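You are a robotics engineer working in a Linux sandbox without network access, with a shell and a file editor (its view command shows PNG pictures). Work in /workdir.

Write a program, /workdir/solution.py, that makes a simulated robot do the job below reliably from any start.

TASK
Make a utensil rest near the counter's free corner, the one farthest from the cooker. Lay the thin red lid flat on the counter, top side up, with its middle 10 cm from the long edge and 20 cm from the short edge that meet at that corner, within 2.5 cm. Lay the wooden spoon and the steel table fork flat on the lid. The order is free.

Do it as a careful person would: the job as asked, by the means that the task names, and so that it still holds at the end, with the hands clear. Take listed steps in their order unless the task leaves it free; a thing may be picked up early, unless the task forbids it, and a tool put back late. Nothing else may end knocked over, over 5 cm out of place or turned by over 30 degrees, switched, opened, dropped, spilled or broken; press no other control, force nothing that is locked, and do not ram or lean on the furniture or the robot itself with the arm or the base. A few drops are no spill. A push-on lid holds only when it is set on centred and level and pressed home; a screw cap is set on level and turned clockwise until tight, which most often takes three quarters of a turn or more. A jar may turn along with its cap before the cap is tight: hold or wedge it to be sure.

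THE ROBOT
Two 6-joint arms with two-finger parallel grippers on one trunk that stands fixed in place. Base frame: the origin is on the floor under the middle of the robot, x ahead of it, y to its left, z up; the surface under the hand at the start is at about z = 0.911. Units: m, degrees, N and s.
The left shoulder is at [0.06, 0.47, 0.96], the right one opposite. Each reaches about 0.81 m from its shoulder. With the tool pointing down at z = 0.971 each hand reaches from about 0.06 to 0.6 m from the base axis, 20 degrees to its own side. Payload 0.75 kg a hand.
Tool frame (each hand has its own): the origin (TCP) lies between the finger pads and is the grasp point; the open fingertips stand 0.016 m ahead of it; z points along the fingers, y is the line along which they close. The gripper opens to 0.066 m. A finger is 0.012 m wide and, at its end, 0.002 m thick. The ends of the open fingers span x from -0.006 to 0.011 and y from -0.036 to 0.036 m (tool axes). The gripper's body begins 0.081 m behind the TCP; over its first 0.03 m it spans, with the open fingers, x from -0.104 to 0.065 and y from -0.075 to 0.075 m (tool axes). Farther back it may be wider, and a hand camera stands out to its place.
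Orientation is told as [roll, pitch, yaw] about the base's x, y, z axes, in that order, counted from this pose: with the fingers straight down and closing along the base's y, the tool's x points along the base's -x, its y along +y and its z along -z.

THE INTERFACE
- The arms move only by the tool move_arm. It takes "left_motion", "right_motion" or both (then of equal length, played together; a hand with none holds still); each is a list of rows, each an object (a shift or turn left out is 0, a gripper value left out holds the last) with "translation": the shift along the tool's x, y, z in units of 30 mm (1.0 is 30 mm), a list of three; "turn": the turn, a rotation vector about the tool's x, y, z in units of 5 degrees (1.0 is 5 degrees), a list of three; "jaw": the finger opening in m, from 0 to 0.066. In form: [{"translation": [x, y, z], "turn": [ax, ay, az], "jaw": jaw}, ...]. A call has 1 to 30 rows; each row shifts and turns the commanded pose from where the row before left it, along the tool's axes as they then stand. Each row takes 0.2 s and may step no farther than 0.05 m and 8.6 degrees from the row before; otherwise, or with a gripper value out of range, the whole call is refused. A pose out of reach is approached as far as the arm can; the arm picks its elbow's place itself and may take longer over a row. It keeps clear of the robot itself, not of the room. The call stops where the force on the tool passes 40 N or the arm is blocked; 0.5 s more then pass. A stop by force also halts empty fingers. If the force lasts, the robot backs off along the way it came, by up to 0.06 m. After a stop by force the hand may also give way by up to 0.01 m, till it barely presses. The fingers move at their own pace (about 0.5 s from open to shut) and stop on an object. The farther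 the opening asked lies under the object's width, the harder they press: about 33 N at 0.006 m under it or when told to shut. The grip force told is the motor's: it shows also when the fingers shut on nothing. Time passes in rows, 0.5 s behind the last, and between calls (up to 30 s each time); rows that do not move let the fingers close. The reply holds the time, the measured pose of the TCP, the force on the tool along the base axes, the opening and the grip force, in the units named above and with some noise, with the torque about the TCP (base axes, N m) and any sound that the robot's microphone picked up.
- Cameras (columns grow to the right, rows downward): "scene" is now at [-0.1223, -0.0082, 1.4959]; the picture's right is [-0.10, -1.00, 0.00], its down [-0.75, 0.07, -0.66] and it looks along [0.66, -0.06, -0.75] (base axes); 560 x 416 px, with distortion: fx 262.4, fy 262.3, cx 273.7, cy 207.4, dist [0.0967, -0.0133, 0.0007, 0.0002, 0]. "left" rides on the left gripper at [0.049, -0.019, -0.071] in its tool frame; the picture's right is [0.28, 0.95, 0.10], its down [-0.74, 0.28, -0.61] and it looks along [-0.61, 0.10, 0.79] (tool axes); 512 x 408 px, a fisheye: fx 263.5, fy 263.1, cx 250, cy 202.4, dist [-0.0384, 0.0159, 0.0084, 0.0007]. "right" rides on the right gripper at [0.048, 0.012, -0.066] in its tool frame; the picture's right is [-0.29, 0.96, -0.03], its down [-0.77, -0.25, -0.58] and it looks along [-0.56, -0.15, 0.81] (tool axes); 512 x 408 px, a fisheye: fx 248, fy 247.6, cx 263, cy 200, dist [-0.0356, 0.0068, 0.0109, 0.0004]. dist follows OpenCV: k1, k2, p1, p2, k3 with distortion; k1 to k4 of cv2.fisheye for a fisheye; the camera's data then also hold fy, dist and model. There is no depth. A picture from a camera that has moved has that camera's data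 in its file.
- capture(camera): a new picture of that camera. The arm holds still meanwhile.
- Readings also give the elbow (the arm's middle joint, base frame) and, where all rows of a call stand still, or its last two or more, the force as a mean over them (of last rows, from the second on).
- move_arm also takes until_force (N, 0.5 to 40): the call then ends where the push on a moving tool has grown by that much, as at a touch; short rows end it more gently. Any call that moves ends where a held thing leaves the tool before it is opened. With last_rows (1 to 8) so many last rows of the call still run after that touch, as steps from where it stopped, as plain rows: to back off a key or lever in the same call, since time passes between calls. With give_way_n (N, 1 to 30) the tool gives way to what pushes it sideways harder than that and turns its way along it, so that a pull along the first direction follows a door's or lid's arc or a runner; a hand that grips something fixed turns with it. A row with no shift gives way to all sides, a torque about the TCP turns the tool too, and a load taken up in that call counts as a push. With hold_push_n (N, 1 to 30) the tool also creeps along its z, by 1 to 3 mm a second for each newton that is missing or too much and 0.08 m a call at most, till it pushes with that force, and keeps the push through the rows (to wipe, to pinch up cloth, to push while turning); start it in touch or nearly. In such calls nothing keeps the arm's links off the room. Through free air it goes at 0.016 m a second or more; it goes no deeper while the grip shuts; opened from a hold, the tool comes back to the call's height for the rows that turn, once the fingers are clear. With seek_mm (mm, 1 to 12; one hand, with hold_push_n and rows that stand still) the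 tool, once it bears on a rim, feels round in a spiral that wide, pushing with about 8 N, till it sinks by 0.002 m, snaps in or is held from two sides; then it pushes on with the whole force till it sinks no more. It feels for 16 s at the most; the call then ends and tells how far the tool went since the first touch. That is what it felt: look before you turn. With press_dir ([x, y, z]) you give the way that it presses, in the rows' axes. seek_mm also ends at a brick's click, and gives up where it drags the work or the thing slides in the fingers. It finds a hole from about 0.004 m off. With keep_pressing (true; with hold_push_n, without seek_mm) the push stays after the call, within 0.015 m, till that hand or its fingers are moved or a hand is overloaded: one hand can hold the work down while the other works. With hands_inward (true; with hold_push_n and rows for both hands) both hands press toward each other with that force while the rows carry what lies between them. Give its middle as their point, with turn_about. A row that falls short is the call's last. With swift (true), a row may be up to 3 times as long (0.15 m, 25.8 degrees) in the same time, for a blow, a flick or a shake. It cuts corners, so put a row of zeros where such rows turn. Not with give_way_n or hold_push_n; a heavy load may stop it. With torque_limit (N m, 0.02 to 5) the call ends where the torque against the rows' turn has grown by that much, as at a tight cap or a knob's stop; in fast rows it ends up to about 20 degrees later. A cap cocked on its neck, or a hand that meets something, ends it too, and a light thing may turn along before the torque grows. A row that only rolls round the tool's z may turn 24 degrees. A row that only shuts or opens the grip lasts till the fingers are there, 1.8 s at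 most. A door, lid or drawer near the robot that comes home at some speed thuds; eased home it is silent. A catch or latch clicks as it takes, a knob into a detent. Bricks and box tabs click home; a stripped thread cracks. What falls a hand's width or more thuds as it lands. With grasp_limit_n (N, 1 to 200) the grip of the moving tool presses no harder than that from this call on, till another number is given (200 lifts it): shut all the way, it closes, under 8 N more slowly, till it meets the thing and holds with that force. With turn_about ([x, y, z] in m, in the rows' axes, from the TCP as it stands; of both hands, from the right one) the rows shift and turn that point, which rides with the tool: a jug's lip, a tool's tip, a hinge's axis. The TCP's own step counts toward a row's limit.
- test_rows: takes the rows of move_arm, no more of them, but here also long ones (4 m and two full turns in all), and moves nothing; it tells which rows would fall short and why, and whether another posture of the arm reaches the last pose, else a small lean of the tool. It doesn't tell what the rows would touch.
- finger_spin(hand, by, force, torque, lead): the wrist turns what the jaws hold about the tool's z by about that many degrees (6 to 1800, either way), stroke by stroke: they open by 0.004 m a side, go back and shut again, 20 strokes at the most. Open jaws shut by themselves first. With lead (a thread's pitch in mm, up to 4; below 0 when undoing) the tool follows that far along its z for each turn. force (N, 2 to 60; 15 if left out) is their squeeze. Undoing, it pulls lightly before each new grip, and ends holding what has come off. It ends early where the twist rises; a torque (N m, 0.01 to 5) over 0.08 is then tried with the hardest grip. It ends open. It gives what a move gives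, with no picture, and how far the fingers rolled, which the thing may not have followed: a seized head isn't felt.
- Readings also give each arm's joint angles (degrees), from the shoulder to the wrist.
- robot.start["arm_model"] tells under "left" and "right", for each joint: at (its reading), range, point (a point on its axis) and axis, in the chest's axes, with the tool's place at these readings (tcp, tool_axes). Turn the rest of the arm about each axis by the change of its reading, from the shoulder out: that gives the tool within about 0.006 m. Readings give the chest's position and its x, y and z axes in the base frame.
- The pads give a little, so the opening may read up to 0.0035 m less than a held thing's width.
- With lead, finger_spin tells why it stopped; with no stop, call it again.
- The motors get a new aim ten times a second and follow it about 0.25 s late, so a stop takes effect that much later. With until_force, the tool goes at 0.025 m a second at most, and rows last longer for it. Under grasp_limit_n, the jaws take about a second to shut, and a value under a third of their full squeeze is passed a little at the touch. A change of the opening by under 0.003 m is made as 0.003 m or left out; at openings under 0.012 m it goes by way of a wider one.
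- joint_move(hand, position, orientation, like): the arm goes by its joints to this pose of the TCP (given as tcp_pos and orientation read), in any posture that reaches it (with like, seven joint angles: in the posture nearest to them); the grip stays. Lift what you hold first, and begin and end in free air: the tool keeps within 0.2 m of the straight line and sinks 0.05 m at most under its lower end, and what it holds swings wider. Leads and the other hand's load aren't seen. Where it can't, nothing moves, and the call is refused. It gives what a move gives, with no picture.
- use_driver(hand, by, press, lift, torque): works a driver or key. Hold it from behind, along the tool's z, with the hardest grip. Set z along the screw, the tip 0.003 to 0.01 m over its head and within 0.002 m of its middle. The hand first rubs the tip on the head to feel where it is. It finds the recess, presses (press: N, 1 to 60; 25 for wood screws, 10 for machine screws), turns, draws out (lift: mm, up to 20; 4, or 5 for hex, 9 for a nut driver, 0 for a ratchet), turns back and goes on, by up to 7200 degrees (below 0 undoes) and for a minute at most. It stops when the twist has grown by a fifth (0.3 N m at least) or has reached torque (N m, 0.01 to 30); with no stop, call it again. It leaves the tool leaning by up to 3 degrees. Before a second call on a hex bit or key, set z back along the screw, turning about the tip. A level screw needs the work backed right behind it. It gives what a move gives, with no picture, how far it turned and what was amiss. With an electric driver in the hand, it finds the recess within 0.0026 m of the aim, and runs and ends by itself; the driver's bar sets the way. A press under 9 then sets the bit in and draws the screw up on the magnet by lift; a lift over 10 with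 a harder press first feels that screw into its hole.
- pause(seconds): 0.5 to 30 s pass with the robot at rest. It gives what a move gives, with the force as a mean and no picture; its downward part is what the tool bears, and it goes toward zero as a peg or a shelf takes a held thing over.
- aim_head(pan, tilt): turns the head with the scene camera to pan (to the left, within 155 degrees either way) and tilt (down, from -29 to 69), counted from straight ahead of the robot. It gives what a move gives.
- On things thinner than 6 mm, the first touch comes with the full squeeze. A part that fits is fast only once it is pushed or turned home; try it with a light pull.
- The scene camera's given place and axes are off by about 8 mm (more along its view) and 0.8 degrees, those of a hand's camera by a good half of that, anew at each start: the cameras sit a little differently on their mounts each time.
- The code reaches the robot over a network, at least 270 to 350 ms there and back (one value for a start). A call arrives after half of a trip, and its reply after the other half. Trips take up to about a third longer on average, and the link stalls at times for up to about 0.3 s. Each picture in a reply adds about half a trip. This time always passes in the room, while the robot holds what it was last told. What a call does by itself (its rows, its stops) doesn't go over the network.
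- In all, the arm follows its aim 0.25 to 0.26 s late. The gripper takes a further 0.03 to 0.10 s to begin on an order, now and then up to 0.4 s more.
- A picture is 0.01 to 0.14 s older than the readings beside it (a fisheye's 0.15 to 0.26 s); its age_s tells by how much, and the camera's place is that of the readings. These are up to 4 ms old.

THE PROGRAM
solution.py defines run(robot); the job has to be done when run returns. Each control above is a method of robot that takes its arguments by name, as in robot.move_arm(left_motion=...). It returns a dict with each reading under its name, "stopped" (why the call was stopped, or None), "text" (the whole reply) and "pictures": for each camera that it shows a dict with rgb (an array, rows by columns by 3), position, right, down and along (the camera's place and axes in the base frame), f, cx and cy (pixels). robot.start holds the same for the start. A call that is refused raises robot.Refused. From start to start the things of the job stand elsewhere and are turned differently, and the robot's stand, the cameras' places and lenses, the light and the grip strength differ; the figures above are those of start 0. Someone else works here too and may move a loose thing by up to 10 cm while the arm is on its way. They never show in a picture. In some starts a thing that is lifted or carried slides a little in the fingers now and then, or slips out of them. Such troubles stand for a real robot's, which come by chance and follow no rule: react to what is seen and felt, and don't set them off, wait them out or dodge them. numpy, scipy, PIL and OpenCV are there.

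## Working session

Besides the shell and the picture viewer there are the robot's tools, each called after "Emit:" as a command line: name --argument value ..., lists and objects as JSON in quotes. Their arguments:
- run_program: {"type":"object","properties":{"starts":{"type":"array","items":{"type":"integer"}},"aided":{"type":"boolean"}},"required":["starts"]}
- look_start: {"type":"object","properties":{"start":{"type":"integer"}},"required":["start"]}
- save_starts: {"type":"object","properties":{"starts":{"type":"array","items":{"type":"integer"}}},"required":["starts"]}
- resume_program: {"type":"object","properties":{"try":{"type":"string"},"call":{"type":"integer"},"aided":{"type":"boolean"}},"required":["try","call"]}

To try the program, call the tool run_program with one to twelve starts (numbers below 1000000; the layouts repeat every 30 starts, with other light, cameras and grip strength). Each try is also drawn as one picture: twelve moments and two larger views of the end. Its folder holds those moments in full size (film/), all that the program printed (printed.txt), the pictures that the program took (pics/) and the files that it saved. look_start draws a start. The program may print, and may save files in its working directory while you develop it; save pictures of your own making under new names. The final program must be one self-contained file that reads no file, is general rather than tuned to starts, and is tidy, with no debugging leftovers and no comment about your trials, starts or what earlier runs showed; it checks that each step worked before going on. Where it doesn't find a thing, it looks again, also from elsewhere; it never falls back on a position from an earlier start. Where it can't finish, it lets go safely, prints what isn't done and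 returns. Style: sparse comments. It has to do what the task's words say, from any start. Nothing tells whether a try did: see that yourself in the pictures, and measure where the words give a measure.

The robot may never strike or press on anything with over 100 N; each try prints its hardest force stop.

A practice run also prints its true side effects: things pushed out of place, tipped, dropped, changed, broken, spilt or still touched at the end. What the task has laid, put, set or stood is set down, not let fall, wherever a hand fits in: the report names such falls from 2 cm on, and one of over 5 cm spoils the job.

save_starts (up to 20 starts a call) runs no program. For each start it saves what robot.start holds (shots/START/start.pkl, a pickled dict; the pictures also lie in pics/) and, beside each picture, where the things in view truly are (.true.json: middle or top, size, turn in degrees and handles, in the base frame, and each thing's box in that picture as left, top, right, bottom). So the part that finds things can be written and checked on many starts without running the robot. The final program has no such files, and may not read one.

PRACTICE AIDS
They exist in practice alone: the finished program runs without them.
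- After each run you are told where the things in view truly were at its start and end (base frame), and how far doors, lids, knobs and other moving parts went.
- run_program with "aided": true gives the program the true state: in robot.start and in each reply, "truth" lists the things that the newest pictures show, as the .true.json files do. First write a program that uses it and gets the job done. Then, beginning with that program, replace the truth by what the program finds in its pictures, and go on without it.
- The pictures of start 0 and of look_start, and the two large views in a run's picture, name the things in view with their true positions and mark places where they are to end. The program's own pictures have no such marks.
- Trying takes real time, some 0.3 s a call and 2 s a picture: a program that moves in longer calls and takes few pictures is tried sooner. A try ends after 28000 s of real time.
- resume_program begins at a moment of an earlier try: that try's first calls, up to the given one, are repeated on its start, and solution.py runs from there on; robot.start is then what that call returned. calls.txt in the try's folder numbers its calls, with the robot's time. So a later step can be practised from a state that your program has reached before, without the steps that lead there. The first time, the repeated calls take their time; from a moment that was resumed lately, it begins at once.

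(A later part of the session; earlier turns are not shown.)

```bash
cd /workdir && cat src/c_find.py
```

```text
# ---------------------------------------------------------------- things

class Shape:
    """A thing's outline, from rows of (place along it, half width, height, depth below that, rise above it) in mm."""

    def __init__(self, name, rows, rounded=False, cant=0.0):
        self.name, self.cant = name, np.radians(cant)
        self.rows = np.array([(*row, 0, 0)[:5] for row in rows]) / 1000
        loop = np.r_[self.rows, self.rows[::-1] * [1, -1, 1, 1, 1], self.rows[:1]]
        run = np.r_[0, np.cumsum(np.linalg.norm(np.diff(loop[:, :2], axis=0), axis=1))]
        x, y, z, self.below, self.above = (np.interp(np.arange(120) / 120 * run[-1], run, c) for c in loop.T)
        self.outline, self.rounding = np.c_[x, y, z], abs(y) * rounded
        tangent = np.roll(self.outline, -1, 0) - np.roll(self.outline, 1, 0)
        self.normals = np.cross(UP, tangent) / np.linalg.norm(tangent[:, :2], axis=1, keepdims=True)

    def bulge(self, to_eye):
        """How far the thing's sides seem to stand out beyond the outline."""
        slant = (to_eye * self.normals).sum(-1) / np.maximum(to_eye[..., 2], 0.01)
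        return np.hypot(self.rounding, slant * np.where(slant > 0, self.below, self.above)) - self.rounding


LID = Shape('lid', [(x, y, 23, 13) for x, y in [(-83, 20), (-81, 31), (-75, 40), (-66, 46), (-55, 48),
                                                (55, 48), (66, 46), (75, 40), (81, 31), (83, 20)]])
SPOON = Shape('spoon', [(-149, 2, 7, 2, 2), (-144, 6, 7, 6, 6), (60, 6, 9, 6, 6), (66, 10, 11, 7, 4),
                        (75, 17, 12, 9, 2), (90, 23, 12, 11, 1), (107, 24, 12, 12, 1), (125, 22, 12, 11, 1),
                        (140, 15, 12, 7, 1), (149, 5, 12, 2, 1)], rounded=True, cant=8)
FORK = Shape('fork', [(-98, 4, 2), (-95, 6, 2), (-58, 5.8, 5), (4, 3.3, 11.5), (14, 3.5, 10), (24, 7.5, 7),
                      (39, 12, 2), (51, 12.5, 2), (74, 12.5, 9), (98, 11.5, 21)])


class Spot:
    """A level frame: its origin, its heading and how far its floor lies above the counter."""

    def __init__(self, xy, yaw, lift=0.0, size=1.0, roll=0.0):
        self.xy, self.yaw, self.lift, self.size, self.roll = np.array(xy[:2], float), yaw, lift, size, roll
        self.score, self.arm = 0.0, None

    def to_world(self, xy):
        return self.xy + np.asarray(xy)[..., :2] @ rot_z(self.yaw)[:2, :2].T

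    def to_local(self, xy):
        return (np.asarray(xy)[..., :2] - self.xy) @ rot_z(self.yaw)[:2, :2]


def ramp(x, low, high):
    return np.clip((x - low) / (high - low), 0, 1)


def on_counter(corner, xy, margin=0.0):
    along, inward = np.moveaxis(corner.to_local(xy), -1, 0)
    return (along > margin) & (inward > margin) & (along < 1.2) & (inward < 0.7)


# ---------------------------------------------------------------- finding

NEUTRAL = 0.2


class Finder:
    """Finds things and the counter's corner in one view."""

    def __init__(self, view, counter):
        self.view, self.counter = view, counter
        self.log = np.log(blur(view.rgb, 0.6) + 8)
        position = view.pose()[0]
        grid = Grid.around(position if view.arm else [0.55, 0.0], 0.3, 0.01)
        pixels = view.flatten(self.log, grid, counter).reshape(-1, 3)
        paleness = pixels.min(1)
        usual, palest = np.percentile(paleness[paleness > 2], [60, 95])
        self.bare = np.median(pixels[paleness >= max(usual, palest - 0.3)], axis=0)
        self.hidden = self.finger_mask() if view.arm else np.zeros(self.log.shape[:2], bool)

    def finger_mask(self):
        view = self.view
        p, R = view.arm.forward(view.joints + view.arm.offsets)
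        tips = view.project(p + np.array([[0, -0.035, TIP], [0, 0.035, TIP]]) @ R.T)[1]
        relative = self.log - self.bare
        dark = (relative.max(2) < -0.6) & (relative[..., 0] - relative[..., 1] < 0.3)
        dark[:max(int(tips.min()) - 25, 0)] = False
        labels = ndi.label(ndi.binary_opening(dark, iterations=2))[0]
        border = np.r_[labels[-1], labels[:, 0], labels[:, -1]]
        return ndi.binary_dilation(np.isin(labels, border[border > 0]), iterations=4)

    def silhouettes(self, things, margin):
        mask, eye = np.zeros(self.hidden.shape, np.uint8), self.view.pose()[0]
        for shape, spot in things:
            floor = self.counter + spot.lift
            bulge = shape.bulge(np.append(spot.to_local(eye), eye[2] - floor) - shape.outline)
            outline = shape.outline * spot.size + (margin + bulge[:, None]) * shape.normals
            points = np.c_[spot.to_world(outline), floor + outline[:, 2]]
            pixels = np.round(self.view.project(points, 2.0)).T
            cv2.fillPoly(mask, [pixels.astype(np.int32)], 1)
        return mask > 0

    def evidence(self, shape):
        """How much each pixel looks like a part of the thing, from 0 to 1."""
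        relative = self.log - self.bare
        red, yellow = relative[..., 0] - relative[..., 1], relative[..., 1] - relative[..., 2]
        lid = ramp(red - 0.5 * np.maximum(yellow, 0), 0.2, 0.4)
        warmth = np.maximum(red + yellow, 0) * (1 - lid)
        width = 101 if self.view.arm else 19
        warmth -= cv2.morphologyEx(blur(warmth, 1.5), cv2.MORPH_OPEN, np.ones((width, width), np.uint8))
        wood = ramp(warmth, 0.06, 0.3) * ramp(red, 0.02, 0.1) * ramp(yellow, -0.02, 0.06)
        if shape is not FORK:
            return lid if shape is LID else wood
        if self.view.arm:
            detail = blur(np.abs((blur(self.log, 0.6) - blur(self.log, 1.5)).mean(2)), 1.0)
            grain = np.median(detail[(self.log - self.bare).min(2) > -0.4])
            detail = ramp(np.log(detail / (grain + 0.001) + 1e-3), 0.3, 2.3)
            # Thin tines take on the colour of what lies under them.
            lid, wood = 0.55 * lid, cv2.morphologyEx(wood, cv2.MORPH_OPEN, np.ones((5, 5), np.uint8))
        else:
            plain = np.log(cv2.medianBlur(self.view.lens['rgb'], 15).astype(np.float32) + 8)
            detail = ramp(blur(np.abs(self.log - plain).max(2), 0.7), 0.03, 0.12)
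        return detail * (1 - np.maximum(lid, wood))

    def candidates(self, shape, evidence, centre, half, lift, yaws, count):
        """The best places on a coarse raster."""
        cell, margin = 0.003, 56
        grid = Grid.around(centre, np.asarray(half) + margin * cell, cell)
        rows, columns = np.array(grid.shape) - 2 * margin
        outline, normals = shape.outline[::2], shape.normals[::2]
        levels = np.round((outline[:, 2] + (shape.above - shape.below)[::2] / 3) / 0.004).astype(int)
        soft = blur(evidence, 1.5 if self.view.arm else 0.5)
        both = np.dstack([np.where(self.hidden, 0, soft - NEUTRAL), soft * ~self.hidden]).astype(np.float32)
        layers = {k: cv2.split(self.view.flatten(both, grid, self.counter + lift + 0.004 * k)) for k in set(levels)}
        inset = 0.01 if shape is LID else 0.004 if shape is SPOON else 0.002
        best, best_yaw = np.full((rows, columns), -np.inf, np.float32), np.zeros((rows, columns))
        for yaw in yaws:
            parts = np.zeros((6, rows, columns), np.float32)
            for side, (offset, add) in enumerate(((-inset, np.add), (0.011, np.subtract))):
                steps = np.round(Spot([0, 0], yaw).to_world(outline + offset * normals) / cell).astype(int) + margin
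                for n, (i, j) in enumerate(steps):
                    add(parts[n // 10], layers[levels[n]][side][i:i + rows, j:j + columns], out=parts[n // 10])
            score = parts.mean(0) + 0.5 * parts.min(0)
            best_yaw[score > best] = yaw
            best = np.maximum(best, score)
        peaks = np.argwhere(best == ndi.maximum_filter(best, 15))
        peaks = peaks[np.argsort(-best[tuple(peaks.T)])[:count]]
        return [Spot(grid.xy(peak + margin), best_yaw[tuple(peak)], lift) for peak in peaks]

    def contrasts(self, shape, image, spot, poses):
        """For poses (x, y, yaw, size): inside against outside along the outline, and where that is seen."""
        axes = rot_z(poses[:, 2]) @ rot_x(shape.cant + spot.roll)
        origins = np.c_[poses[:, :2], np.full(len(poses), self.counter + spot.lift)][:, None]
        outline = poses[:, 3:, None] * shape.outline
        to_eye = (self.view.pose()[0] - origins) @ axes - outline
        stretch = np.hypot(1, (to_eye * shape.normals).sum(2) / to_eye[..., 2])
        pixel = np.maximum(np.linalg.norm(to_eye, axis=2) / self.view.lens['f'], 0.0009) * stretch
        inset, outset = (1.0, 5.0) if shape is FORK else (2.0, 2.0)
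        bulge, samples = shape.bulge(to_eye), []
        for offset in (-np.minimum(inset * pixel, 0.005 + bulge), np.minimum(outset * pixel, 0.01)):
            points = origins + (outline + (bulge + offset)[..., None] * shape.normals) @ axes.transpose(0, 2, 1)
            samples.append(cv2.remap(image, *self.view.project(points), cv2.INTER_LINEAR))
        return samples[0][..., 0] - samples[1][..., 0], samples[0][..., 1] * samples[1][..., 1]

    def refine(self, shape, evidence, spot, size=None):
        image = np.dstack([blur(evidence, 0.8), ~self.hidden]).astype(np.float32)
        pose = np.r_[spot.xy, spot.yaw, 1.0]
        stencil = np.array(list(itertools.product((0, -1, 1), repeat=4))) * [0.004, 0.0015, 0.025, 0.04]
        for scale in (2, 1, 1, 1, 0.5, 0.5, 0.25, 0.25):
            poses = pose + scale * np.c_[Spot([0, 0], pose[2]).to_world(stencil), stencil[:, 2:]]
            poses[:, 3] = size or np.clip(poses[:, 3], 0.88, 1.12)
            contrast, seen = self.contrasts(shape, image, spot, poses)
            parts = ((contrast - NEUTRAL) * seen).reshape(len(poses), 6, -1).mean(2)
            best = (parts.mean(1) + 0.2 * parts.min(1)).argmax()
            pose = poses[best]
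        found = Spot(pose, pose[2], spot.lift, pose[3], spot.roll)
        found.seen, found.arm = seen[best].mean(), self.view.arm
        found.score = NEUTRAL + (parts[best].mean() + 0.5 * parts[best].min()) / 1.5
        if shape is FORK and self.view.arm and not size:
            found.score *= 0.3 + 0.7 * self.tines(image, found)
        return found

    def tines(self, image, spot):
        """How clearly there are stripes where the fork's tines should be, from 0 to 1."""
        patch = np.stack(np.meshgrid(np.linspace(0.058, 0.093, 12), np.arange(-13, 14) / 1000), -1)
        z = self.counter + spot.lift + np.interp(patch[..., 0], FORK.rows[:, 0], FORK.rows[:, 2])
        pixels = self.view.project(np.dstack([spot.to_world(patch * spot.size), z]))
        detail, seen = cv2.split(cv2.remap(image, *pixels, cv2.INTER_LINEAR))
        steps = np.diff(cv2.remap(self.log, *pixels, cv2.INTER_LINEAR).mean(2), axis=0)
        wave = np.exp(2j * np.pi * np.arange(len(steps)) / 6.9) / len(steps)
        striped = 2 * abs(wave @ (steps - steps.mean(0))) ** 2 / (steps.var(0) + 1e-4)
        weight = seen.min(0) / max(seen.min(0).sum(), 6)
        return ramp(striped @ weight, 0.1, 0.33) * ramp(detail[3::5].min(0) @ weight, 0.1, 0.45)

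    def runs_on(self, shape, spot):
        """How far the evidence goes on beyond the ends of the supposed thing, from 0 to 1."""
        beyond = np.stack(np.meshgrid(shape.rows[-1, 0] + np.arange(0.025, 0.055, 0.005), [-0.02, 0, 0.02]), -1)
        evidence = self.evidence(shape).astype(np.float32)
        ends = [np.dstack([spot.to_world(side * beyond), np.full(beyond.shape[:2], self.counter)]) for side in (-1, 1)]
        return np.mean([cv2.remap(evidence, *self.view.project(end), cv2.INTER_LINEAR).max(0) for end in ends])

    def find(self, shape, centre, half, lift=0.0, count=4):
        """Places near the centre that look like the thing, best first."""
        evidence = self.evidence(shape)
        yaws = np.radians(np.arange(0, 180, 6) if shape is LID else np.arange(0, 360, 3))
        spots = self.candidates(shape, evidence, centre, half, lift, yaws, count)
        if shape is FORK:
            spots += [Spot(spot.xy, spot.yaw + np.pi, lift) for spot in spots]
        return sorted((self.refine(shape, evidence, spot) for spot in spots), key=lambda spot: -spot.score)

    def track(self, shape, known, half):
        """The best place for a thing that should lie about as known."""
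        evidence = self.evidence(shape)
        yaws = known.yaw + np.radians(np.arange(-15, 16, 3))
        spots = [known] + self.candidates(shape, evidence, known.xy, half, known.lift, yaws, 1)
        spots[1].roll = known.roll
        return max((self.refine(shape, evidence, spot, known.size) for spot in spots),
                   key=lambda spot: spot.score - np.linalg.norm(spot.xy - known.xy))

    def roll(self, shape, known):
        """The roll about its long axis with which the thing's outline fits best."""
        evidence, rolls = self.evidence(shape), np.radians(np.arange(-28, 29, 4))
        spots = [Spot(known.xy, known.yaw, known.lift, known.size, roll) for roll in rolls]
        scores = np.array([self.refine(shape, evidence, spot, known.size).score for spot in spots])
        return np.average(rolls, weights=np.exp((scores - scores.max()) / 0.01))

    def edges(self, frame, grid):
        """Evidence that the worktop begins at each cell, going along the frame's x and along its y."""
        relative = self.log - self.bare
        image = np.dstack([relative.mean(2), relative[..., 0] - relative[..., 2], ~self.hidden]).astype(np.float32)
        points = grid.points(self.counter)
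        points[..., :2] = frame.to_world(points)
        flat = blur(cv2.remap(image, *self.view.project(points), cv2.INTER_LINEAR), 1)
        found = []
        for axis in (0, 1):
            inner, outer = np.roll(flat, -1, axis), np.roll(flat, 1, axis)
            brighter, warmer, _ = cv2.split(inner - outer)
            step = np.maximum(brighter, 0 if axis else -0.5 * brighter) + 2 * np.maximum(warmer, 0)
            pale = ramp(np.roll(flat[..., 0], -6, axis), -0.8, -0.45)
            found.append(step / (step + 0.15) * pale * (inner[..., 2] * outer[..., 2] > 0.98))
        return found

    def find_corner(self, guess, half, swing):
        """The counter's corner near the guess, with its x along the long edge and its y along the short one."""
        cell, length = (0.0015, 90) if self.view.arm else (0.005, 80)
        grid = Grid([-half[0] - 40 * cell, -half[1]], np.add(half, [0.25, length * cell]), cell)
        frames = [Spot(guess.xy, guess.yaw + a) for a in np.radians(np.linspace(-swing, swing, 41))]
        frame = max(frames, key=lambda frame: self.edges(frame, grid)[1][:, 2:-length].mean(0).max())
        short, long = self.edges(frame, grid)
        j = 2 + long[:, 2:-length].mean(0).argmax()
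        bend = int(0.03 / cell)
        stretch = ndi.uniform_filter1d(long[:, j], 40)
        begins = np.roll(stretch, -20 - bend) - np.roll(stretch, 20)
        score = np.sqrt(short[:, j + bend:j + length].mean(1) * np.maximum(begins, 0))[40:-40 - bend]
        corner = Spot(frame.to_world(grid.xy([40 + score.argmax(), j])), frame.yaw)
        corner.score = score.max()
        return corner

    def clutter(self, without):
        """Pixels that show neither bare worktop nor the given things, and those among them that are solidly dark."""
        relative = self.log - self.bare
        dark = relative.max(2) < -0.6
        detail = np.abs((self.log - blur(self.log, 2)).mean(2))
        other = dark | (detail > 0.025 + 3 * np.median(detail[abs(relative).max(2) < 0.15]))
        unknown = ~ndi.binary_dilation(self.silhouettes(without, 0.012), iterations=3)
        other = ndi.binary_opening(ndi.binary_closing(other & unknown, np.ones((6, 6))), np.ones((3, 3)))
        return other, ndi.binary_opening(dark & unknown, np.ones((8, 8)))
```

```bash
cd /workdir && cat src/d_plan.py
```

```text
# ---------------------------------------------------------------- planning

LID_FLOOR = 0.023
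FINGERS = np.array([(x, side * y, z) for side in (-1, 1) for x, y, z in
                    [(0, 0.018, TIP), (0, 0.024, -0.01), (-0.012, 0.034, -0.04), (0.012, 0.034, -0.04)]])
BODY = np.array([(x, y, -0.081) for x in (-0.104, -0.06, -0.02, 0.02, 0.065) for y in np.linspace(-0.075, 0.075, 5)]
                + [(0.05, y, -0.055) for y in (-0.02, 0.02)])
HAND = np.r_[FINGERS, BODY]


class Terrain:
    """Heights above the counter."""
    GRID = Grid([0.1, -1.25], [1.1, 1.25], 0.005)

    def __init__(self, heights=None):
        self.heights = np.zeros(self.GRID.shape, np.float32) if heights is None else heights

    @classmethod
    def from_scene(cls, finder, corner, without):
        """As high as things can be that stand on the counter and fill the cluttered pixels."""
        low, tall = (mask.astype(np.float32) for mask in finder.clutter(without))
        terrain, standing = cls(), on_counter(corner, cls.GRID.points(0), 0.06)
        for z in np.arange(0, 0.18, 0.01):
            standing &= finder.view.flatten(low if z < 0.055 else tall, cls.GRID, finder.counter + z) > 0.3
            terrain.heights[standing] = z + 0.012
        return terrain.widened(0.01)

    @classmethod
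    def footprint(cls, shape, spot):
        mask = np.zeros(cls.GRID.shape, np.uint8)
        outline = spot.to_world(shape.outline * spot.size)
        return cv2.fillPoly(mask, [np.round(cls.GRID.index(outline)[:, ::-1]).astype(np.int32)], 1) > 0

    def plus(self, things):
        heights = self.heights
        for shape, spot in things:
            along = spot.to_local(self.GRID.points(0))[..., 0]
            top = spot.lift + 0.004 + np.interp(along, shape.rows[:, 0], shape.rows[:, 2])
            heights = np.maximum(heights, self.footprint(shape, spot) * top)
        return Terrain(heights.astype(np.float32))

    def widened(self, margin):
        size = 2 * round(margin / self.GRID.cell) + 1
        return Terrain(cv2.dilate(self.heights, cv2.getStructuringElement(cv2.MORPH_ELLIPSE, (size, size))))

    def at(self, points):
        index = np.clip(np.round(self.GRID.index(points)).astype(int), 0, np.array(self.GRID.shape) - 1)
        return self.heights[index[..., 0], index[..., 1]]


class Grasps:
    """The ways to hold a thing: tool poses in its frame, and what each costs."""

    def __init__(self, holds, floor, jaw):
        self.floor, self.jaw = floor, jaw
        found = []
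        for (x, y, yaw, cost), flip, pitch in itertools.product(holds, (0, np.pi), range(-42, 43, 6)):
            R = rot_z(yaw + flip) @ rot_y(np.radians(pitch)) @ DOWNWARD
            p = np.array([x, y, 0.0]) - 0.008 * R[:, 2]
            p[2] += floor - lowest_tip(p, R, jaw)
            if (p + BODY @ R.T)[:, 2].min() > floor + 0.016:
                found.append((p, R, cost + (pitch / 30) ** 2))
        self.points, self.turns, self.costs = (np.array(column) for column in zip(*found))

    def pose(self, spot, counter, which=slice(None)):
        axes = rot_z(spot.yaw) @ rot_x(spot.roll)
        return self.points[which] @ axes.T + [*spot.xy, counter + spot.lift], axes @ self.turns[which]

    def spot(self, p, R, counter, which):
        """Where the thing is when the tool that holds it has this pose."""
        axes = R @ self.turns[which].T
        origin = p - axes @ self.points[which]
        return Spot(origin, np.arctan2(axes[1, 0], axes[0, 0]), origin[2] - counter)


GRASPS = {
    LID: Grasps([(x, y, 0, (x / 0.045) ** 2) for x in (-0.04, -0.02, 0, 0.02, 0.04) for y in (-0.044, 0.044)]
                + [(x, 0, np.pi / 2, 1.2) for x in (-0.078, 0.078)], LID_FLOOR, 0.05),
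    SPOON: Grasps([(s, 0, 0, ((s - 0.02) / 0.06) ** 2) for s in np.arange(-0.06, 0.05, 0.02)], 0.0, 0.032),
    FORK: Grasps([(s, 0, 0, ((s + 0.02) / 0.04) ** 2) for s in np.arange(-0.05, 0.001, 0.01)], 0.0, 0.03),
}

# Where shut fingertips can bear on a thing to draw it nearer: place along it and height.
PRESS_POINTS = {LID: [(0.0, LID_FLOOR)], SPOON: [(0.107, 0.006), (-0.12, 0.011)],
                FORK: [(0.047, 0.003), (-0.082, 0.003)]}


def press_pose(arm, spot, counter, point):
    xy = spot.to_world([point[0] * spot.size, 0])
    tips = np.append(xy + 0.003 * direction(arm.heading(xy)), counter + point[1])
    for lean in range(18, 49, 6):
        R = arm.leaning(xy, lean)
        p = tips - R @ [0.006, 0, TIP]
        if arm.slack(p, R) > 14:
            break
    return p, R


Move = collections.namedtuple('Move', 'cost kind shape arm hold target')
NO_MOVE = Move(np.inf, None, None, None, None, None)


def cheapest(moves):
    return min([NO_MOVE, *moves], key=lambda move: move.cost)


class Planner:
    """Chooses the next move on one thing's way to any of its targets.

    The kinds of move: 'lay' it there, 'shift' it to a stopover on the counter, 'drag' it within reach.
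    """
    DETOUR = 2.5

    def __init__(self, shape, spot, targets, arms, terrain, counter, corner):
        """Targets and arms come with a cost each."""
        self.shape, self.spot, self.arms, self.grasps = shape, spot, arms, GRASPS[shape]
        self.terrain, self.counter, self.corner = terrain, counter, corner
        self.crossed = terrain.widened(0.04)
        self.ends = {target: self.options(target, dict.fromkeys(arms, cost)) for target, cost in targets.items()}
        self.start = self.options(spot, arms)

    def pose_costs(self, arm, p, R):
        """For tool poses: how near each comes to the joints' limits and to other things."""
        slack = np.minimum(arm.slack(p, R), arm.slack(p + 0.012 * UP, R))
        fit = slack > 2
        costs = np.where(fit, 1.5 * ramp(slack, 16, 2) ** 2, np.inf)
        hand = p[fit, None] + HAND @ R[fit].transpose(0, 2, 1)
        room = hand[..., 2] - self.counter - self.terrain.at(hand) - np.where(HAND[:, 2] > -0.05, -0.006, 0.02)
        costs[fit] += 5 * ramp(-room.min(1), 0, 0.015)
        return costs

    def options(self, spot, arms):
        """For each arm: the cost and the wrist's roll of each grasp of the thing at the spot, and its place."""
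        p, R = self.grasps.pose(spot, self.counter)
        return {arm: (self.pose_costs(arm, p, R) + cost, arm.inverse(p, R) @ [1, 0, 0, 0, 0, -1], spot.xy)
                for arm, cost in arms.items()}

    def way_cost(self, arm, start, end):
        """The risk in carrying the thing over others, on which it would land if it slipped."""
        heading, radius = np.linspace(*((arm.heading(xy), arm.radius(xy)) for xy in (start, end)), 20).T
        heights = self.crossed.at(arm.shoulder[:2] + (radius * direction(heading)).T)
        return np.linalg.norm(end - start) * np.mean(12 * (heights > 0) * (self.shape is LID) + 12 * (heights > 0.06))

    def link(self, kind, first, second, target):
        moves = []
        for arm in self.arms:
            (here, spin, start), (there, end_spin, end) = first[arm], second[arm]
            costs = self.grasps.costs + here + there + 0.08 * (end_spin - spin) ** 2
            if costs.min() < np.inf:
                cost = costs.min() + self.way_cost(arm, start, end)
                moves.append(Move(cost, kind, self.shape, arm, costs.argmin(), target))
        return cheapest(moves)

    def lay(self, start):
        return cheapest(self.link('lay', start, end, target) for target, end in self.ends.items())

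    def covered(self, spot):
        outline = self.shape.outline * self.spot.size
        return spot.to_world(np.r_[outline, outline[::4] / 2])

    def stopovers(self, taken):
        yaws = np.radians(np.arange(0, 360, 30))
        for along, inward, yaw in itertools.product(np.arange(0.1, 0.9, 0.04), np.arange(0.07, 0.34, 0.035), yaws):
            stop = Spot(self.corner.to_world([along, inward]), self.corner.yaw + yaw, 0.0, self.spot.size)
            covered = self.covered(stop)
            if on_counter(self.corner, covered, 0.02).all() and not taken.at(covered).any():
                yield stop

    def shift(self, taken):
        able = [[arm for arm in self.arms if any(np.isfinite(options[arm][0]).any() for options in group)]
                for group in ([self.start], self.ends.values())]
        best = NO_MOVE
        if not all(able):
            return best

        def stretch(stop):
            return max(min(abs(arm.radius(stop.xy) - 0.42) for arm in some) for some in able)

        for stop in sorted(self.stopovers(taken.widened(0.02)), key=stretch)[:200]:
            middle = self.options(stop, dict.fromkeys(self.arms, 0))
            first = self.link('shift', self.start, middle, stop)
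            cost = first.cost + self.DETOUR + np.linalg.norm(stop.xy - self.spot.xy)
            if cost < best.cost:
                best = cheapest([best, first._replace(cost=cost + self.lay(middle).cost)])
        return best

    def onward(self, stop):
        """The cost from a stopover on; a guess where that takes more than one move."""
        far, still = (min(arm.radius(spot.xy) for arm in self.arms) - 0.5 for spot in (self.spot, stop))
        guess = self.DETOUR + 3 + 30 * max(still, 0) + 15 * (far < 0.01)
        return min(self.lay(self.options(stop, dict.fromkeys(self.arms, 0))).cost, guess)

    def drags(self):
        crowded = self.terrain.widened(0.01)

        def hindrance(spot):
            covered = self.covered(spot)
            return np.count_nonzero((crowded.at(covered) > 0) | ~on_counter(self.corner, covered, 0.03))

        for (arm, cost), point in itertools.product(self.arms.items(), PRESS_POINTS[self.shape]):
            p, R = press_pose(arm, self.spot, self.counter, point)
            for swerve in np.radians(range(-100, 101, 25)):
                pulls = -np.outer(np.arange(0, 0.16, 0.015), rot_z(arm.heading(p) + swerve)[:, 0])
                costs = np.maximum.accumulate(self.pose_costs(arm, p + pulls, np.array([R] * len(pulls))))
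                for n, pull in enumerate(pulls[np.isfinite(costs)]):
                    stop = Spot(self.spot.xy + pull[:2], self.spot.yaw, 0.0, self.spot.size)
                    if hindrance(stop) > hindrance(self.spot):
                        break
                    if n and n % 2 == 0:
                        total = cost + 2 * costs[n] + self.DETOUR + 0.1 * n + swerve ** 2 + self.onward(stop)
                        yield Move(total, 'drag', self.shape, arm, point, stop)
```

```bash
cd /workdir && sed -n 1,420p src/e_job.py
```

```text
# ---------------------------------------------------------------- the job

GOAL = (0.2, 0.1)
SURE = {LID: 0.37, SPOON: 0.5, FORK: 0.33}
HOVER = 0.04
THINGS = (LID, FORK, SPOON)

# Places on the lid. The fork lies level within the rim; the spoon does when its bowl bears on the rim.
# Rests are the points that bear (along the utensil) and how far each may be from the lid's middle line.
Slot = collections.namedtuple('Slot', 'along across lift roll rests')
SLOTS = {FORK: Slot(-0.022, 0.019, 0.025, 0.0, ((-0.08, 0.036), (0.045, 0.026))),
         SPOON: Slot(-0.035, 0.017, 0.0275, np.radians(-2), ((-0.05, 0.033), (0.107, 0.03)))}


def clearance(first, second):
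    """The gap between two (shape, spot), below zero where they overlap."""
    (shape, spot), (other, other_spot) = first, second
    x, y = spot.to_local(other_spot.to_world(other.outline * other_spot.size)).T
    return np.maximum(abs(x) - shape.rows[-1, 0], abs(y) - np.interp(x, shape.rows[:, 0], shape.rows[:, 1])).min()


class Job:
    def __init__(self, robot):
        self.robot = robot
        self.arms = [Arm(robot, side) for side in ('left', 'right')]
        self.calibration = Calibration(self.arms)
        self.pan = robot.start['head pan, tilt'][0]
        self.spots, self.in_scene, self.done = {}, {}, set()
        self.scene = self.corner = self.rough_corner = None
        self.clutter = Terrain()

    @property
    def counter(self):
        return self.calibration.counter

    def terrain(self, *without):
        return self.clutter.plus(thing for thing in self.spots.items() if thing[0] not in without)

    # ------------------------------------------------------------ moving

    def travel(self, arm, p, R, load=None, jaw=None):
        """Go to a pose, or as close above it as is clear. A load is carried low."""
        arm.anchor()
        arm.trim = np.zeros(6)
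        start = arm.wanted_pose()
        points, room = HAND, np.full(len(HAND), 0.006 if load else 0.02)
        if load:
            shape, grasp = load
            underside = shape.outline * [1, 1, 0]
            points = np.r_[points, (underside - GRASPS[shape].points[grasp]) @ GRASPS[shape].turns[grasp]]
            room = np.r_[room, np.full(len(underside), 0.014)]
        terrain = self.terrain(load and load[0]).widened(0.01 if load else 0.02)
        poses = arm.path(start, (p, R), 0.025 if load else 0.04)
        places = np.array([p + points @ R.T for p, R in poses])
        rise = np.maximum((terrain.at(places) + self.counter + room - places[..., 2]).max(1), 0)
        steps = abs(np.subtract.outer(*[np.arange(len(poses))] * 2))
        rise = (rise - 0.012 * np.maximum(steps - 1, 0)).max(1)
        lift = [(start[0] + z * UP, start[1]) for z in np.arange(rise[0], 0, -0.012)[::-1]]
        arm.trace(lift + [(p + z * UP, R) for (p, R), z in zip(poses, rise)], jaw, rest=1)

    def take_turn(self, arm, near):
        """Clear the other arm away and see that this one is calibrated."""
        for other in self.arms:
            if other is not arm:
                other.park()
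        if arm.parked:
            self.travel(arm, *arm.from_polar([arm.heading(near), 0.36, 1.12, 0, 0, 0]))
        if self.calibration.support(arm) < 3:
            self.calibrate(arm, near)

    def calibrate(self, arm, near):
        xy = Terrain.GRID.points(0)[..., :2]
        bare = on_counter(self.corner, xy) * (1 - 25 * self.terrain().heights)
        merit = blur(bare, 16) - 0.5 * np.linalg.norm(xy - near, axis=2)
        merit -= 5 * np.maximum(arm.radius(xy) - 0.5, 0)
        target = xy.reshape(-1, 2)[merit.argmax()]
        heading, radius = arm.heading(target), arm.radius(target)
        for n, (out, rise, lean, spin) in enumerate([(0, 0, 0, -80), (0, 0, 0, 0), (0.08, 0, 20, 80), (0, 0.02, 0, 45),
                                                     (0.06, 0.02, 20, -40), (0.04, 0.04, 10, 10)]):
            if n >= 3 and self.calibration.support(arm) >= 3:
                break
            self.travel(arm, *arm.from_polar([heading, min(radius, 0.47) + out, 1.05 + rise, 0,
                                              -np.radians(lean), np.radians(spin)]), jaw=WIDE)
            self.snap(arm, learn=True)

    # ------------------------------------------------------------ looking

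    def snap(self, arm, learn=False):
        view = View(self.robot.capture(camera=arm.side)['pictures'][arm.side], arm)
        if learn:
            self.calibration.add_view(view)
        finder = Finder(view, self.counter)
        if not arm.holding():
            arm.finger_masks.append(finder.hidden)
            finder.hidden = np.mean(arm.finger_masks, axis=0) > 0.7
        return finder

    def look(self, arm, xy, axis, distance=0.25, slant=0.0):
        self.take_turn(arm, xy)
        terrain = self.terrain().widened(0.03)
        for p, R in arm.viewpoints(np.append(xy, self.counter), axis, distance, slant):
            hand = p + HAND @ R.T
            if (hand[:, 2] - self.counter - terrain.at(hand)).min() > 0.02:
                self.travel(arm, p, R, jaw=WIDE)
                return self.snap(arm, learn=True)
        if distance > 0.4:
            raise Trouble(f'the {arm.side} hand cannot look there')
        return self.look(arm, xy, axis, distance + 0.06, slant)

    def nearest_arm(self, xy):
        return min(self.arms, key=lambda arm: arm.radius(xy) + 0.05 * arm.parked)

    def seen_on_lid(self, spot, view):
        eye = view.pose()[0]
        xy = spot.xy + (eye[:2] - spot.xy) * (LID_FLOOR - spot.lift) / (eye[2] - self.counter - spot.lift)
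        return (abs(self.spots[LID].to_local(xy)) < [0.09, 0.05]).all()

    def sight(self, finder, shape, centre, half, sure=None):
        """Note where the thing lies if the view shows it near the centre."""
        found = finder.find(shape, centre, half)
        if shape is not LID and LID in self.spots and np.linalg.norm(self.spots[LID].xy - centre) < np.max(half) + 0.1:
            found = [spot for spot in found + finder.find(shape, centre, half, SLOTS[shape].lift)
                     if self.seen_on_lid(spot, finder.view) == bool(spot.lift)]
        found = [spot for spot in found if spot.score > (sure or SURE[shape]) and on_counter(self.corner, spot.xy, -0.02)]
        if found:
            self.spots[shape] = max(found, key=lambda spot: spot.score)
        return bool(found)

    def locate(self, arm, shape):
        """Measure the thing with the hand camera, and whatever else of the job lies in view."""
        spot = self.spots[shape]
        for twist, distance in ((0, 0.25), (0.9, 0.3)):
            finder = self.look(arm, spot.xy, spot.yaw + twist, distance)
            for other, known in list(self.spots.items()):
                if other is not shape and other not in self.done:
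                    now = finder.track(other, known, 0.035)
                    self.spots[other], now.arm = now if now.score > 0.5 else known, None
            if self.sight(finder, shape, spot.xy, 0.14):
                return self.gauge_roll(arm, shape)
        del self.spots[shape]
        self.scene = None
        raise Trouble(f'the {shape.name} is not where it was')

    def gauge_roll(self, arm, shape):
        """The spoon can come to rest askew on the lid; from the side its bowl then looks wider or narrower."""
        spot = self.spots[shape]
        if shape is SPOON and spot.lift:
            spot.roll = self.look(arm, spot.to_world([0.1, 0]), spot.yaw, 0.22, 0.7).roll(shape, spot)

    def survey(self):
        """Take in the whole counter with the scene camera."""
        for arm in self.arms:
            arm.park()
        for turned in (0, 25, -25, 50):
            self.robot.aim_head(pan=self.pan + turned, tilt=46)
            self.scene = Finder(View(self.robot.capture(camera='scene')['pictures']['scene']), self.counter)
            self.rough_corner = self.scene.find_corner(Spot([0.33, 0.2], -np.pi / 2), (0.95, 0.15), 14)
            if self.rough_corner.score > 0.3:
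                break
        self.corner = self.corner or self.rough_corner
        for shape in (LID, SPOON):
            if shape not in self.spots:
                self.sight(self.scene, shape, self.corner.to_world([0.45, 0.26]), (0.28, 0.46), 0.55)
        self.in_scene = {}
        self.map_clutter()

    def map_clutter(self):
        for shape, spot in self.spots.items():
            if shape not in self.in_scene:
                self.in_scene[shape] = self.scene.track(shape, spot, 0.04)
        self.clutter = Terrain.from_scene(self.scene, self.rough_corner, self.in_scene.items())

    def search(self, shape):
        """Look with the hands wherever the scene picture suggests, then all over the counter."""
        def promise(spot):
            far = self.nearest_arm(spot.xy).radius(spot.xy)
            taken = any(clearance((shape, spot), thing) < 0.005 for thing in self.in_scene.items())
            tall = self.clutter.at(spot.to_world(shape.outline)).max() > 0.08
            return spot.score - 2 * max(far - 0.72, 0) - 0.4 * (taken + tall + self.scene.runs_on(shape, spot))

        if not self.scene:
            self.survey()
        if shape in self.spots:
            return
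        guesses = self.scene.find(shape, self.corner.to_world([0.45, 0.26]), (0.28, 0.46), count=12)
        places = []
        for guess in sorted(guesses, key=promise, reverse=True):
            if on_counter(self.corner, guess.xy, 0.03) and all(np.linalg.norm(guess.xy - p.xy) > 0.08 for p in places):
                places.append(guess)
        sweep = [Spot(self.corner.to_world([along, inward]), self.corner.yaw)
                 for along in (0.13, 0.35, 0.57, 0.79) for inward in (0.37, 0.14)]
        for place in places[:3] + sweep:
            try:
                finder = self.look(self.nearest_arm(place.xy), place.xy, place.yaw)
            except Trouble:
                continue
            if self.sight(finder, shape, place.xy, 0.16):
                self.map_clutter()
                return
        self.scene = None
        raise Trouble(f'the {shape.name} was not found')

    def inspect(self, arm):
        """Measure the corner and what lies near it in one picture, and note what is as it should be."""
        self.done = set()
        for along, half in ((0.14, 0.07), (0.09, 0.11)):
            finder = self.look(arm, self.corner.to_world([along, 0.08]), self.corner.yaw, 0.3)
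            corner = finder.find_corner(self.corner, (half, half), 6)
            if corner.score > 0.3:
                break
        else:
            raise Trouble("the counter's corner is not clear to see")
        self.corner, corner.arm = corner, arm
        goal = corner.to_world(GOAL)
        for shape in THINGS:
            near = shape in self.spots and np.linalg.norm(self.spots[shape].xy - goal) < 0.1
            if near and self.sight(finder, shape, goal, 0.12):
                self.gauge_roll(arm, shape)
                if self.in_place(shape):
                    self.done.add(shape)

    def in_place(self, shape):
        spot = self.spots[shape]
        if shape is LID:
            laden = any(other.lift for other in self.spots.values())
            return np.linalg.norm(self.corner.to_local(spot.xy) - GOAL) < (0.02 if laden else 0.012)
        if LID not in self.done or not spot.lift or abs(spot.roll) > np.radians(7):
            return False
        lid, slot = self.spots[LID], SLOTS[shape]
        rests = all(abs(lid.to_local(spot.to_world([along, 0]))[1]) < most for along, most in slot.rests)
        apart = all(clearance((shape, spot), (other, self.spots[other])) > -0.004 for other in self.done - {LID})
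        return abs(spot.to_local(lid.xy)[0] + slot.along) < 0.016 and rests and apart

    # ------------------------------------------------------------ choosing

    def targets(self, shape, others=()):
        """Where the thing may end without touching the others, with a cost for each place."""
        goal, size = self.corner.to_world(GOAL), self.spots[shape].size
        if shape is LID:
            found = {Spot(goal, self.corner.yaw + twist, 0.0, size): abs(wrap(twist, np.pi))
                     for twist in np.radians((-20, 0, 20, 160, 180, 200))}
        else:
            lid, slot, found = self.spots[LID] if LID in self.done else Spot(goal, self.corner.yaw), SLOTS[shape], {}
            for yaw, side, out in itertools.product((lid.yaw, lid.yaw + np.pi), (-1, 1), (0, 0.004)):
                xy = Spot(lid.xy, yaw).to_world([slot.along, side * (slot.across + out)])
                bars = any(side * Spot(lid.xy, yaw).to_local(spot.xy)[1] > 0 for other, spot in self.spots.items()
                           if other not in (LID, shape) and not spot.lift)
                found[Spot(xy, yaw, slot.lift, size, slot.roll)] = 50 * out + 0.6 * bars
        gaps = [min([1.0] + [clearance((shape, spot), other) for other in others]) for spot in found]
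        return {spot: cost + 1.5 * ramp(gap, 0.009, 0.001) for (spot, cost), gap in zip(found.items(), gaps)
                if gap > (0.015 if shape is LID else 0)}

    def plan(self, shape, arms, ignoring=(), keep_free=()):
        """The next move on the thing's cheapest way to its place, or off the places that the lid needs."""
        spot = self.spots[shape]
        others = [thing for thing in self.spots.items() if thing[0] not in (shape, *ignoring)]
        beneath = [thing for thing in others if shape is LID and clearance((LID, spot), thing) < -0.012]
        terrain = self.clutter.plus(thing for thing in others if thing not in beneath)
        targets = self.targets(shape, [thing for thing in others if shape is LID or thing[1].lift and not keep_free])
        planner = Planner(shape, spot, targets, arms, terrain, self.counter, self.corner)
        if beneath:
            # A lid that rocks on a utensil gives no hold.
            off = [move for move in planner.drags() if all(clearance((LID, move.target), b) > 0.005 for b in beneath)]
            if off:
                return cheapest(off)
        move = NO_MOVE if keep_free else planner.lay(planner.start)
        if move.cost > planner.DETOUR + 1:
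            taken = terrain.plus((LID, place) for place in [*self.targets(LID), *keep_free])
            move = cheapest([move, planner.shift(taken)])
        if move.cost > planner.DETOUR + 1 and targets and not spot.lift:
            move = cheapest([move, *planner.drags()])
        return move

    def next_move(self, shape, arms):
        """Like plan, but first clears away a utensil that lies on the lid or is in the way."""
        move = self.plan(shape, arms)
        loose = [other for other in (SPOON, FORK) if other in self.spots.keys() - self.done - {shape}]
        gaps = [clearance((shape, self.spots[shape]), (other, self.spots[other])) for other in loose]
        for other, gap in zip(loose, gaps):
            if shape is LID and gap < -0.012:
                return self.plan(other, arms, keep_free=[self.spots[LID]]) if self.spots[other].lift else move
        for ignored in ([[other] for other in loose] + [loose] if move.cost > 7 else []):
            unhindered = self.plan(shape, arms, ignored)
            if unhindered.cost < move.cost - 4:
                first = self.plan(ignored[0], arms, keep_free=[unhindered.target] if shape is LID else [])
                if first.cost < move.cost + 2:
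                    return first
        return move

    # ------------------------------------------------------------ handling

    def drag(self, arm, shape, point, target):
        spot = self.spots[shape]
        p, R = press_pose(arm, spot, self.counter, point)
        self.travel(arm, p + HOVER * UP, R, jaw=0.0)
        arm.move(p + 0.015 * UP, R, 0.015)
        arm.settle()
        arm.move(p + 0.004 * UP, R, 0.015)
        pull = target.xy - spot.xy
        try:
            arm.press(8, 3)
            spot.xy = spot.xy + 0.7 * pull
            arm.press(round(np.linalg.norm(pull) / 0.01), 3, pull)
        finally:
            arm.lift(0.03)

    def pick(self, arm, shape, grasp):
        grasps = GRASPS[shape]
        spot = self.spots[shape]
        p, R = grasps.pose(spot, self.counter, grasp)
        self.travel(arm, p + HOVER * UP, R, jaw=WIDE)
        spot = self.snap(arm).track(shape, spot, 0.02)
        if spot.score < 0.3:
            raise Trouble(f'the {shape.name} has moved')
        self.spots[shape] = spot
        p, R = grasps.pose(spot, self.counter, grasp)
        arm.move(p + 0.02 * UP, R, 0.015, jaw=0.024 if spot.lift else grasps.jaw)
        arm.settle()
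        if spot.lift:
            # Pressing beside its middle would tip the lid.
            arm.move(p + 0.001 * UP, R, 0.008)
            arm.settle(0.002, 1)
        else:
            arm.move(p + 0.003 * UP, R, 0.015)
            arm.press(10)
            if abs(arm.pose()[0][2] - p[2]) < 0.004 and not grasps.floor:
                self.calibration.add_touch(arm)
        if shape is LID:
            arm.press(4, 3, jaw=0.0)
        else:
            arm.grip(0.0)
        if not arm.holding():
            raise Trouble(f'the fingers missed the {shape.name}')
        arm.lift(0.018)

    def place(self, arm, shape, grasp, target):
        p, R = GRASPS[shape].pose(target, self.counter, grasp)
        self.travel(arm, p + 0.016 * UP, R, load=(shape, grasp))
        if target.lift:
            p = p + self.lid_shift(arm, shape, grasp)
        arm.move(p + 0.012 * UP, R, 0.01)
        arm.settle()
        arm.move(p, R, 0.005)
        arm.settle(0.003, 1)
        self.spots[shape] = target

    def lid_shift(self, arm, shape, grasp):
        """How far to the side the lid lies of where it should, as seen past the thing in the fingers."""
        finder, lid = self.snap(arm), self.spots[LID]
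        finder.hidden |= finder.silhouettes([(shape, GRASPS[shape].spot(*arm.pose(), self.counter, grasp))], 0.003)
        now = finder.track(LID, lid, 0.02)
        if now.score < NEUTRAL - 0.01:
            raise Trouble('the lid has moved')
        across = lid.to_local(now.xy)[1] if now.score > 0.3 else 0.0
        return rot_z(lid.yaw) @ [0, across, 0]

    def let_go(self, arm):
        """Open by stages, so that the thing settles between the fingers before they leave."""
        arm.grip(*(arm.gap() + more for more in (0.001, 0.0042, 0.016)))
        p, R = arm.wanted_pose()
        arm.move(p + 0.03 * UP - 0.03 * R[:, 2], R, 0.02)

    def carry(self, arm, shape, grasp, target):
        try:
            self.pick(arm, shape, grasp)
            self.place(arm, shape, grasp, target)
        except Trouble:
            self.corner.arm = None
            if not (arm.holding() and self.attempt(self.place, arm, shape, grasp, self.spots[shape])):
                if arm.holding():
                    self.attempt(arm.press, 20)
                if arm.gap() < 0.02:
                    self.spots[shape].xy = GRASPS[shape].spot(*arm.pose(), self.counter, grasp).xy
            raise
        finally:
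            self.let_go(arm)

    def perform(self, move):
        self.scene = None
        try:
            (self.drag if move.kind == 'drag' else self.carry)(move.arm, move.shape, move.hold, move.target)
        finally:
            for spot in self.spots.values():
                spot.arm = None
        if move.kind == 'lay':
            self.inspect(move.arm)

    def advance(self, shape):
        """Make the thing's next move, once the arm that is to make it has had its own look."""
        if shape not in self.spots:
            self.search(shape)
        for looks in range(1, 7):
            if shape in self.done or shape is not LID and LID not in self.done:
                return
            move = self.next_move(shape, {arm: 0.6 * looks * arm.parked for arm in self.arms})
            if move is NO_MOVE:
                if self.spots[shape].arm:
                    self.spots[shape].arm = None
                    raise Trouble(f'no way was found to move the {shape.name}')
                self.locate(self.nearest_arm(self.spots[shape].xy), shape)
            elif move.kind == 'lay' and self.corner.arm is not move.arm:
                self.inspect(move.arm)
            elif self.spots[move.shape].arm is not move.arm:
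                self.locate(move.arm, move.shape)
            else:
                return self.perform(move)

    def work(self):
        tries = dict.fromkeys(THINGS, 0)
        for shape in (LID, SPOON, FORK):
            self.attempt(self.search, shape)
        while True:
            waiting = [shape for shape in THINGS if shape not in self.done and tries[shape] < 9]
            if not waiting or LID not in self.done and LID not in waiting:
                return
            tries[waiting[0]] += 1
            self.attempt(self.advance, waiting[0])
```

```bash
cd /workdir && sed -n 420,440p src/e_job.py; cat src/z_debug.py; cat sm.sh dl.sh mk.sh build.sh
```

```text
    def attempt(self, step, *arguments):
        try:
            step(*arguments)
        except (Trouble, self.robot.Refused) as trouble:
            print(trouble)
            return False
        return True


def run(robot):
    job = Job(robot)
    job.work()
    for arm in job.arms:
        job.attempt(arm.park)
    left = [shape.name for shape in THINGS if shape not in job.done]
    print('Not in place: ' + ', '.join(left) if left else 'The spoon and the fork lie on the lid near the corner.')


import pickle, time, traceback
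LOG=[]
import builtins
DBG=None
def dprint(*a,**k): builtins.print(*a,**k,file=DBG)
NAMES={'lid':'lid','spoon':'wooden spoon','fork':'fork'}
class Spy:
    def __init__(s,r): s.r=r; s.start=r.start; s.Refused=r.Refused; s.truth={}; LOG.append(('start',{},r.start)); s.see(r.start); s.t=0
    def see(s,r):
        for t in r.get('truth') or []: s.truth[t['name']]=t
    def __getattr__(s,n):
        def f(**k):
            try: r=getattr(s.r,n)(**k)
            except s.Refused as e: dprint('REFUSED',n,e); raise
            LOG.append((n,k,r)); s.see(r); s.t=r.get('clock',s.t)
            if n=='capture' and JOB: k['cal']=JOB[0].calibration.values()
            if r.get('stopped'): dprint(f'[{len(LOG)-1}] STOPPED',r['stopped'])
            for l in r['text'].split('\n'):
                if 'sound' in l.lower() or 'heard' in l.lower(): dprint(f'[{len(LOG)-1}] SOUND',l[:200])
            return r
        return f
def show(a,tag,target=None):
    p,R=a.pose(); pa,Ra=target or a.wanted_pose(); r=a.reply; h=a.side
    dprint(f"[{len(LOG)-1}] {tag} t={r['clock']:.0f} {h}",np.round(p,4),'err',np.round((p-pa)*1000,1),np.round(np.degrees(rotation_vector(R@Ra.T)),1),'F',r[h+'_force'],'gap',r[h+'_finger_gap'],'slack',round(float(a.slack(p,R))))
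def showcal(c):
    x=c.values(); g=np.linalg.norm(c.misfits(x),axis=1)
    for n,a in enumerate(c.arms):
        if any(v.arm is a for v in c.views): dprint('  cal',a.side,np.round(np.degrees(a.offsets),1),np.round(a.mount_error[:3]*1000,1),np.round(np.degrees(a.mount_error[3:]),1),end='')
    dprint(' z',round(c.counter,4),'pairs',len(c.pairs),'n',len(g),'med',np.round(np.median(g),2) if len(g) else '','in',np.round((g<2).mean(),2) if len(g) else '')
def sp(s): return 'None' if s is None else f'({s.xy[0]:.3f},{s.xy[1]:.3f},{np.degrees(wrap(s.yaw)):.0f}° l{s.lift} s{s.score:.2f})'
def terr(shape,spot):
    t=JOB[0].robot.truth.get(NAMES[shape.name])
    if not t: return ''
    ts=Spot(t['centre'],np.radians(t['yaw'])); d=ts.to_local(spot.xy)*1000
    return f"err {np.round(d)} {np.degrees(wrap(spot.yaw-ts.yaw,np.pi if shape is LID else 2*np.pi)):.0f}° tilt {t['tilt']} z {t['foot_top_z']}"
JOB=[]
def mv(m):
    if m.cost==np.inf: return 'none'
    g=GRASPS[m.shape]
    return f"{m.kind} {m.shape.name}:{m.arm.side[0]} {m.cost:.1f} "+(f'[{m.hold[0]*1000:.0f}]' if m.kind=='drag' else f"[{g.points[m.hold][0]*1000:.0f} {np.degrees(np.arccos(-g.turns[m.hold][2,2])):.0f}°]")
def hook(cls,name):
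    def deco(f):
        old=getattr(cls,name); setattr(cls,name,lambda s,*a,**k: f(old,s,*a,**k))
    return deco
def install():
    @hook(Job,'__init__')
    def _(old,s,r): old(s,r); JOB[:]=[s]
    def note(s,kind,shape,f,half):
        i=max(n for n,l in enumerate(LOG) if l[0]=='capture' and any(p is s.view.lens for p in l[2]['pictures'].values()))
        if f[0].seen<0.1: return
        LOG[i][1].setdefault('finds',[]).append((shape.name,kind,half,f[0].lift,None,[(x.xy,x.yaw,x.size,x.score) for x in f[:3]],JOB[0].calibration.values()))
        dprint(f'    [{i}] {kind}',shape.name,'half',half,sp(f[0]),f'seen {f[0].seen:.2f} size {f[0].size:.2f} next',[round(float(x.score),2) for x in f[1:3]],terr(shape,f[0]))
    @hook(Finder,'find')
    def _(old,s,shape,centre,half,*a,**k): f=old(s,shape,centre,half,*a,**k); note(s,'find',shape,f,half); return f
    @hook(Finder,'track')
    def _(old,s,shape,known,half): f=old(s,shape,known,half); note(s,'track',shape,[f],half); return f
    @hook(Finder,'find_corner')
    def _(old,s,*a): c=old(s,*a); dprint('    corner',sp(c)); return c
    for name in('survey','search','locate','inspect','calibrate','pick','place','let_go','advance','drag'):
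        @hook(Job,name)
        def _(old,s,*a,name=name,**k):
            dprint(f'[{len(LOG)-1}] ==',name,*[getattr(x,'name',None) or getattr(x,'side','') for x in a])
            try: return old(s,*a,**k)
            except Trouble as t: dprint('  TROUBLE in',name,t); raise
            finally:
                if name in('calibrate','pick'): showcal(s.calibration)
                if name=='inspect':
                    dprint('  done',[x.name for x in s.done],'lid at',np.round(s.corner.to_local(s.spots[LID].xy),4) if LID in s.spots else None,
                           *[f"{u.name} {np.round(s.spots[LID].to_local(s.spots[u].xy)*1000)} {np.degrees(wrap(s.spots[u].yaw-s.spots[LID].yaw)):.0f}°" for u in(FORK,SPOON) if u in s.spots and s.spots[u].lift and LID in s.spots])
    @hook(Job,'plan')
    def _(old,s,shape,*a,**k):
        t=time.process_time(); m=old(s,shape,*a,**k)
        dprint('  plan',shape.name,list(k),len(a),mv(m),'->',sp(m.target),f'{time.process_time()-t:.1f}s'); return m
    @hook(Finder,'roll')
    def _(old,s,shape,known):
        r=old(s,shape,known); i=max(n for n,l in enumerate(LOG) if l[0]=='capture')
        LOG[i][1]['roll']=(known.xy,known.yaw,known.lift,known.size,JOB[0].calibration.values())
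        dprint(f'    [{i}] ROLL {np.degrees(r):.1f}',terr(shape,known)); return r
    for name in('trace','settle','grip','press','anchor'):
        @hook(Arm,name)
        def _(old,s,*a,name=name,**k):
            n=len(LOG); w=s.wanted_pose()
            try: return old(s,*a,**k)
            finally:
                if len(LOG)>n: show(s,'  '+name,w if name=='press' else None)
real_run=run
def print(*a,**k):
    if DBG is None or DBG.name!="dbg.txt": return builtins.print(*a,**k)
    dprint("PRINT",*a); builtins.print(' '.join(map(str,a))[:70])
def run(robot):
    global DBG
    DBG=open('dbg.txt','w'); install(); spy=Spy(robot)
    try: globals().get('main',real_run)(spy); print('calls',len(LOG),'t',round(spy.t))
    except Exception as e: dprint(traceback.format_exc()); print('CRASH',repr(e))
    finally: DBG.close(); pickle.dump(LOG,open('log.pkl','wb'))
#!/bin/bash
# short story of a run
grep -E "== (drag|pick|place|search|survey)|plan|ROLL|TROUBLE in advance|STOPPED|SOUND|done \[" /workdir/runs/$1/dbg.txt | sed -E 's/ +/ /g; s/; the commanded.*//; s/ s0.00\)/)/; s/ [0-9.]+s$//' | uniq | cut -c1-${2:-130}
#!/bin/bash
# dl.sh run from to : debug lines between two call numbers
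awk -v a=$2 -v b=$3 '{ if (match($0,/\[[0-9]+\]/) && RSTART<8) n=substr($0,RSTART+1,RLENGTH-2)+0; if (n>=a && n<=b) print }' /workdir/runs/$1/dbg.txt | sed -E 's/ +/ /g; s/\[ /[/g; s/ \]/]/g' | cut -c1-${4:-170}
#!/bin/bash
cd /workdir; ./build.sh src/a_core.py src/b_view.py src/c_find.py src/d_plan.py src/e_job.py src/z_debug.py "$@"
#!/bin/bash
# usage: build.sh file...  (appended after the sources given)
cd /workdir; cat "$@" > solution.py; python3 -m py_compile solution.py && wc -l solution.py
```

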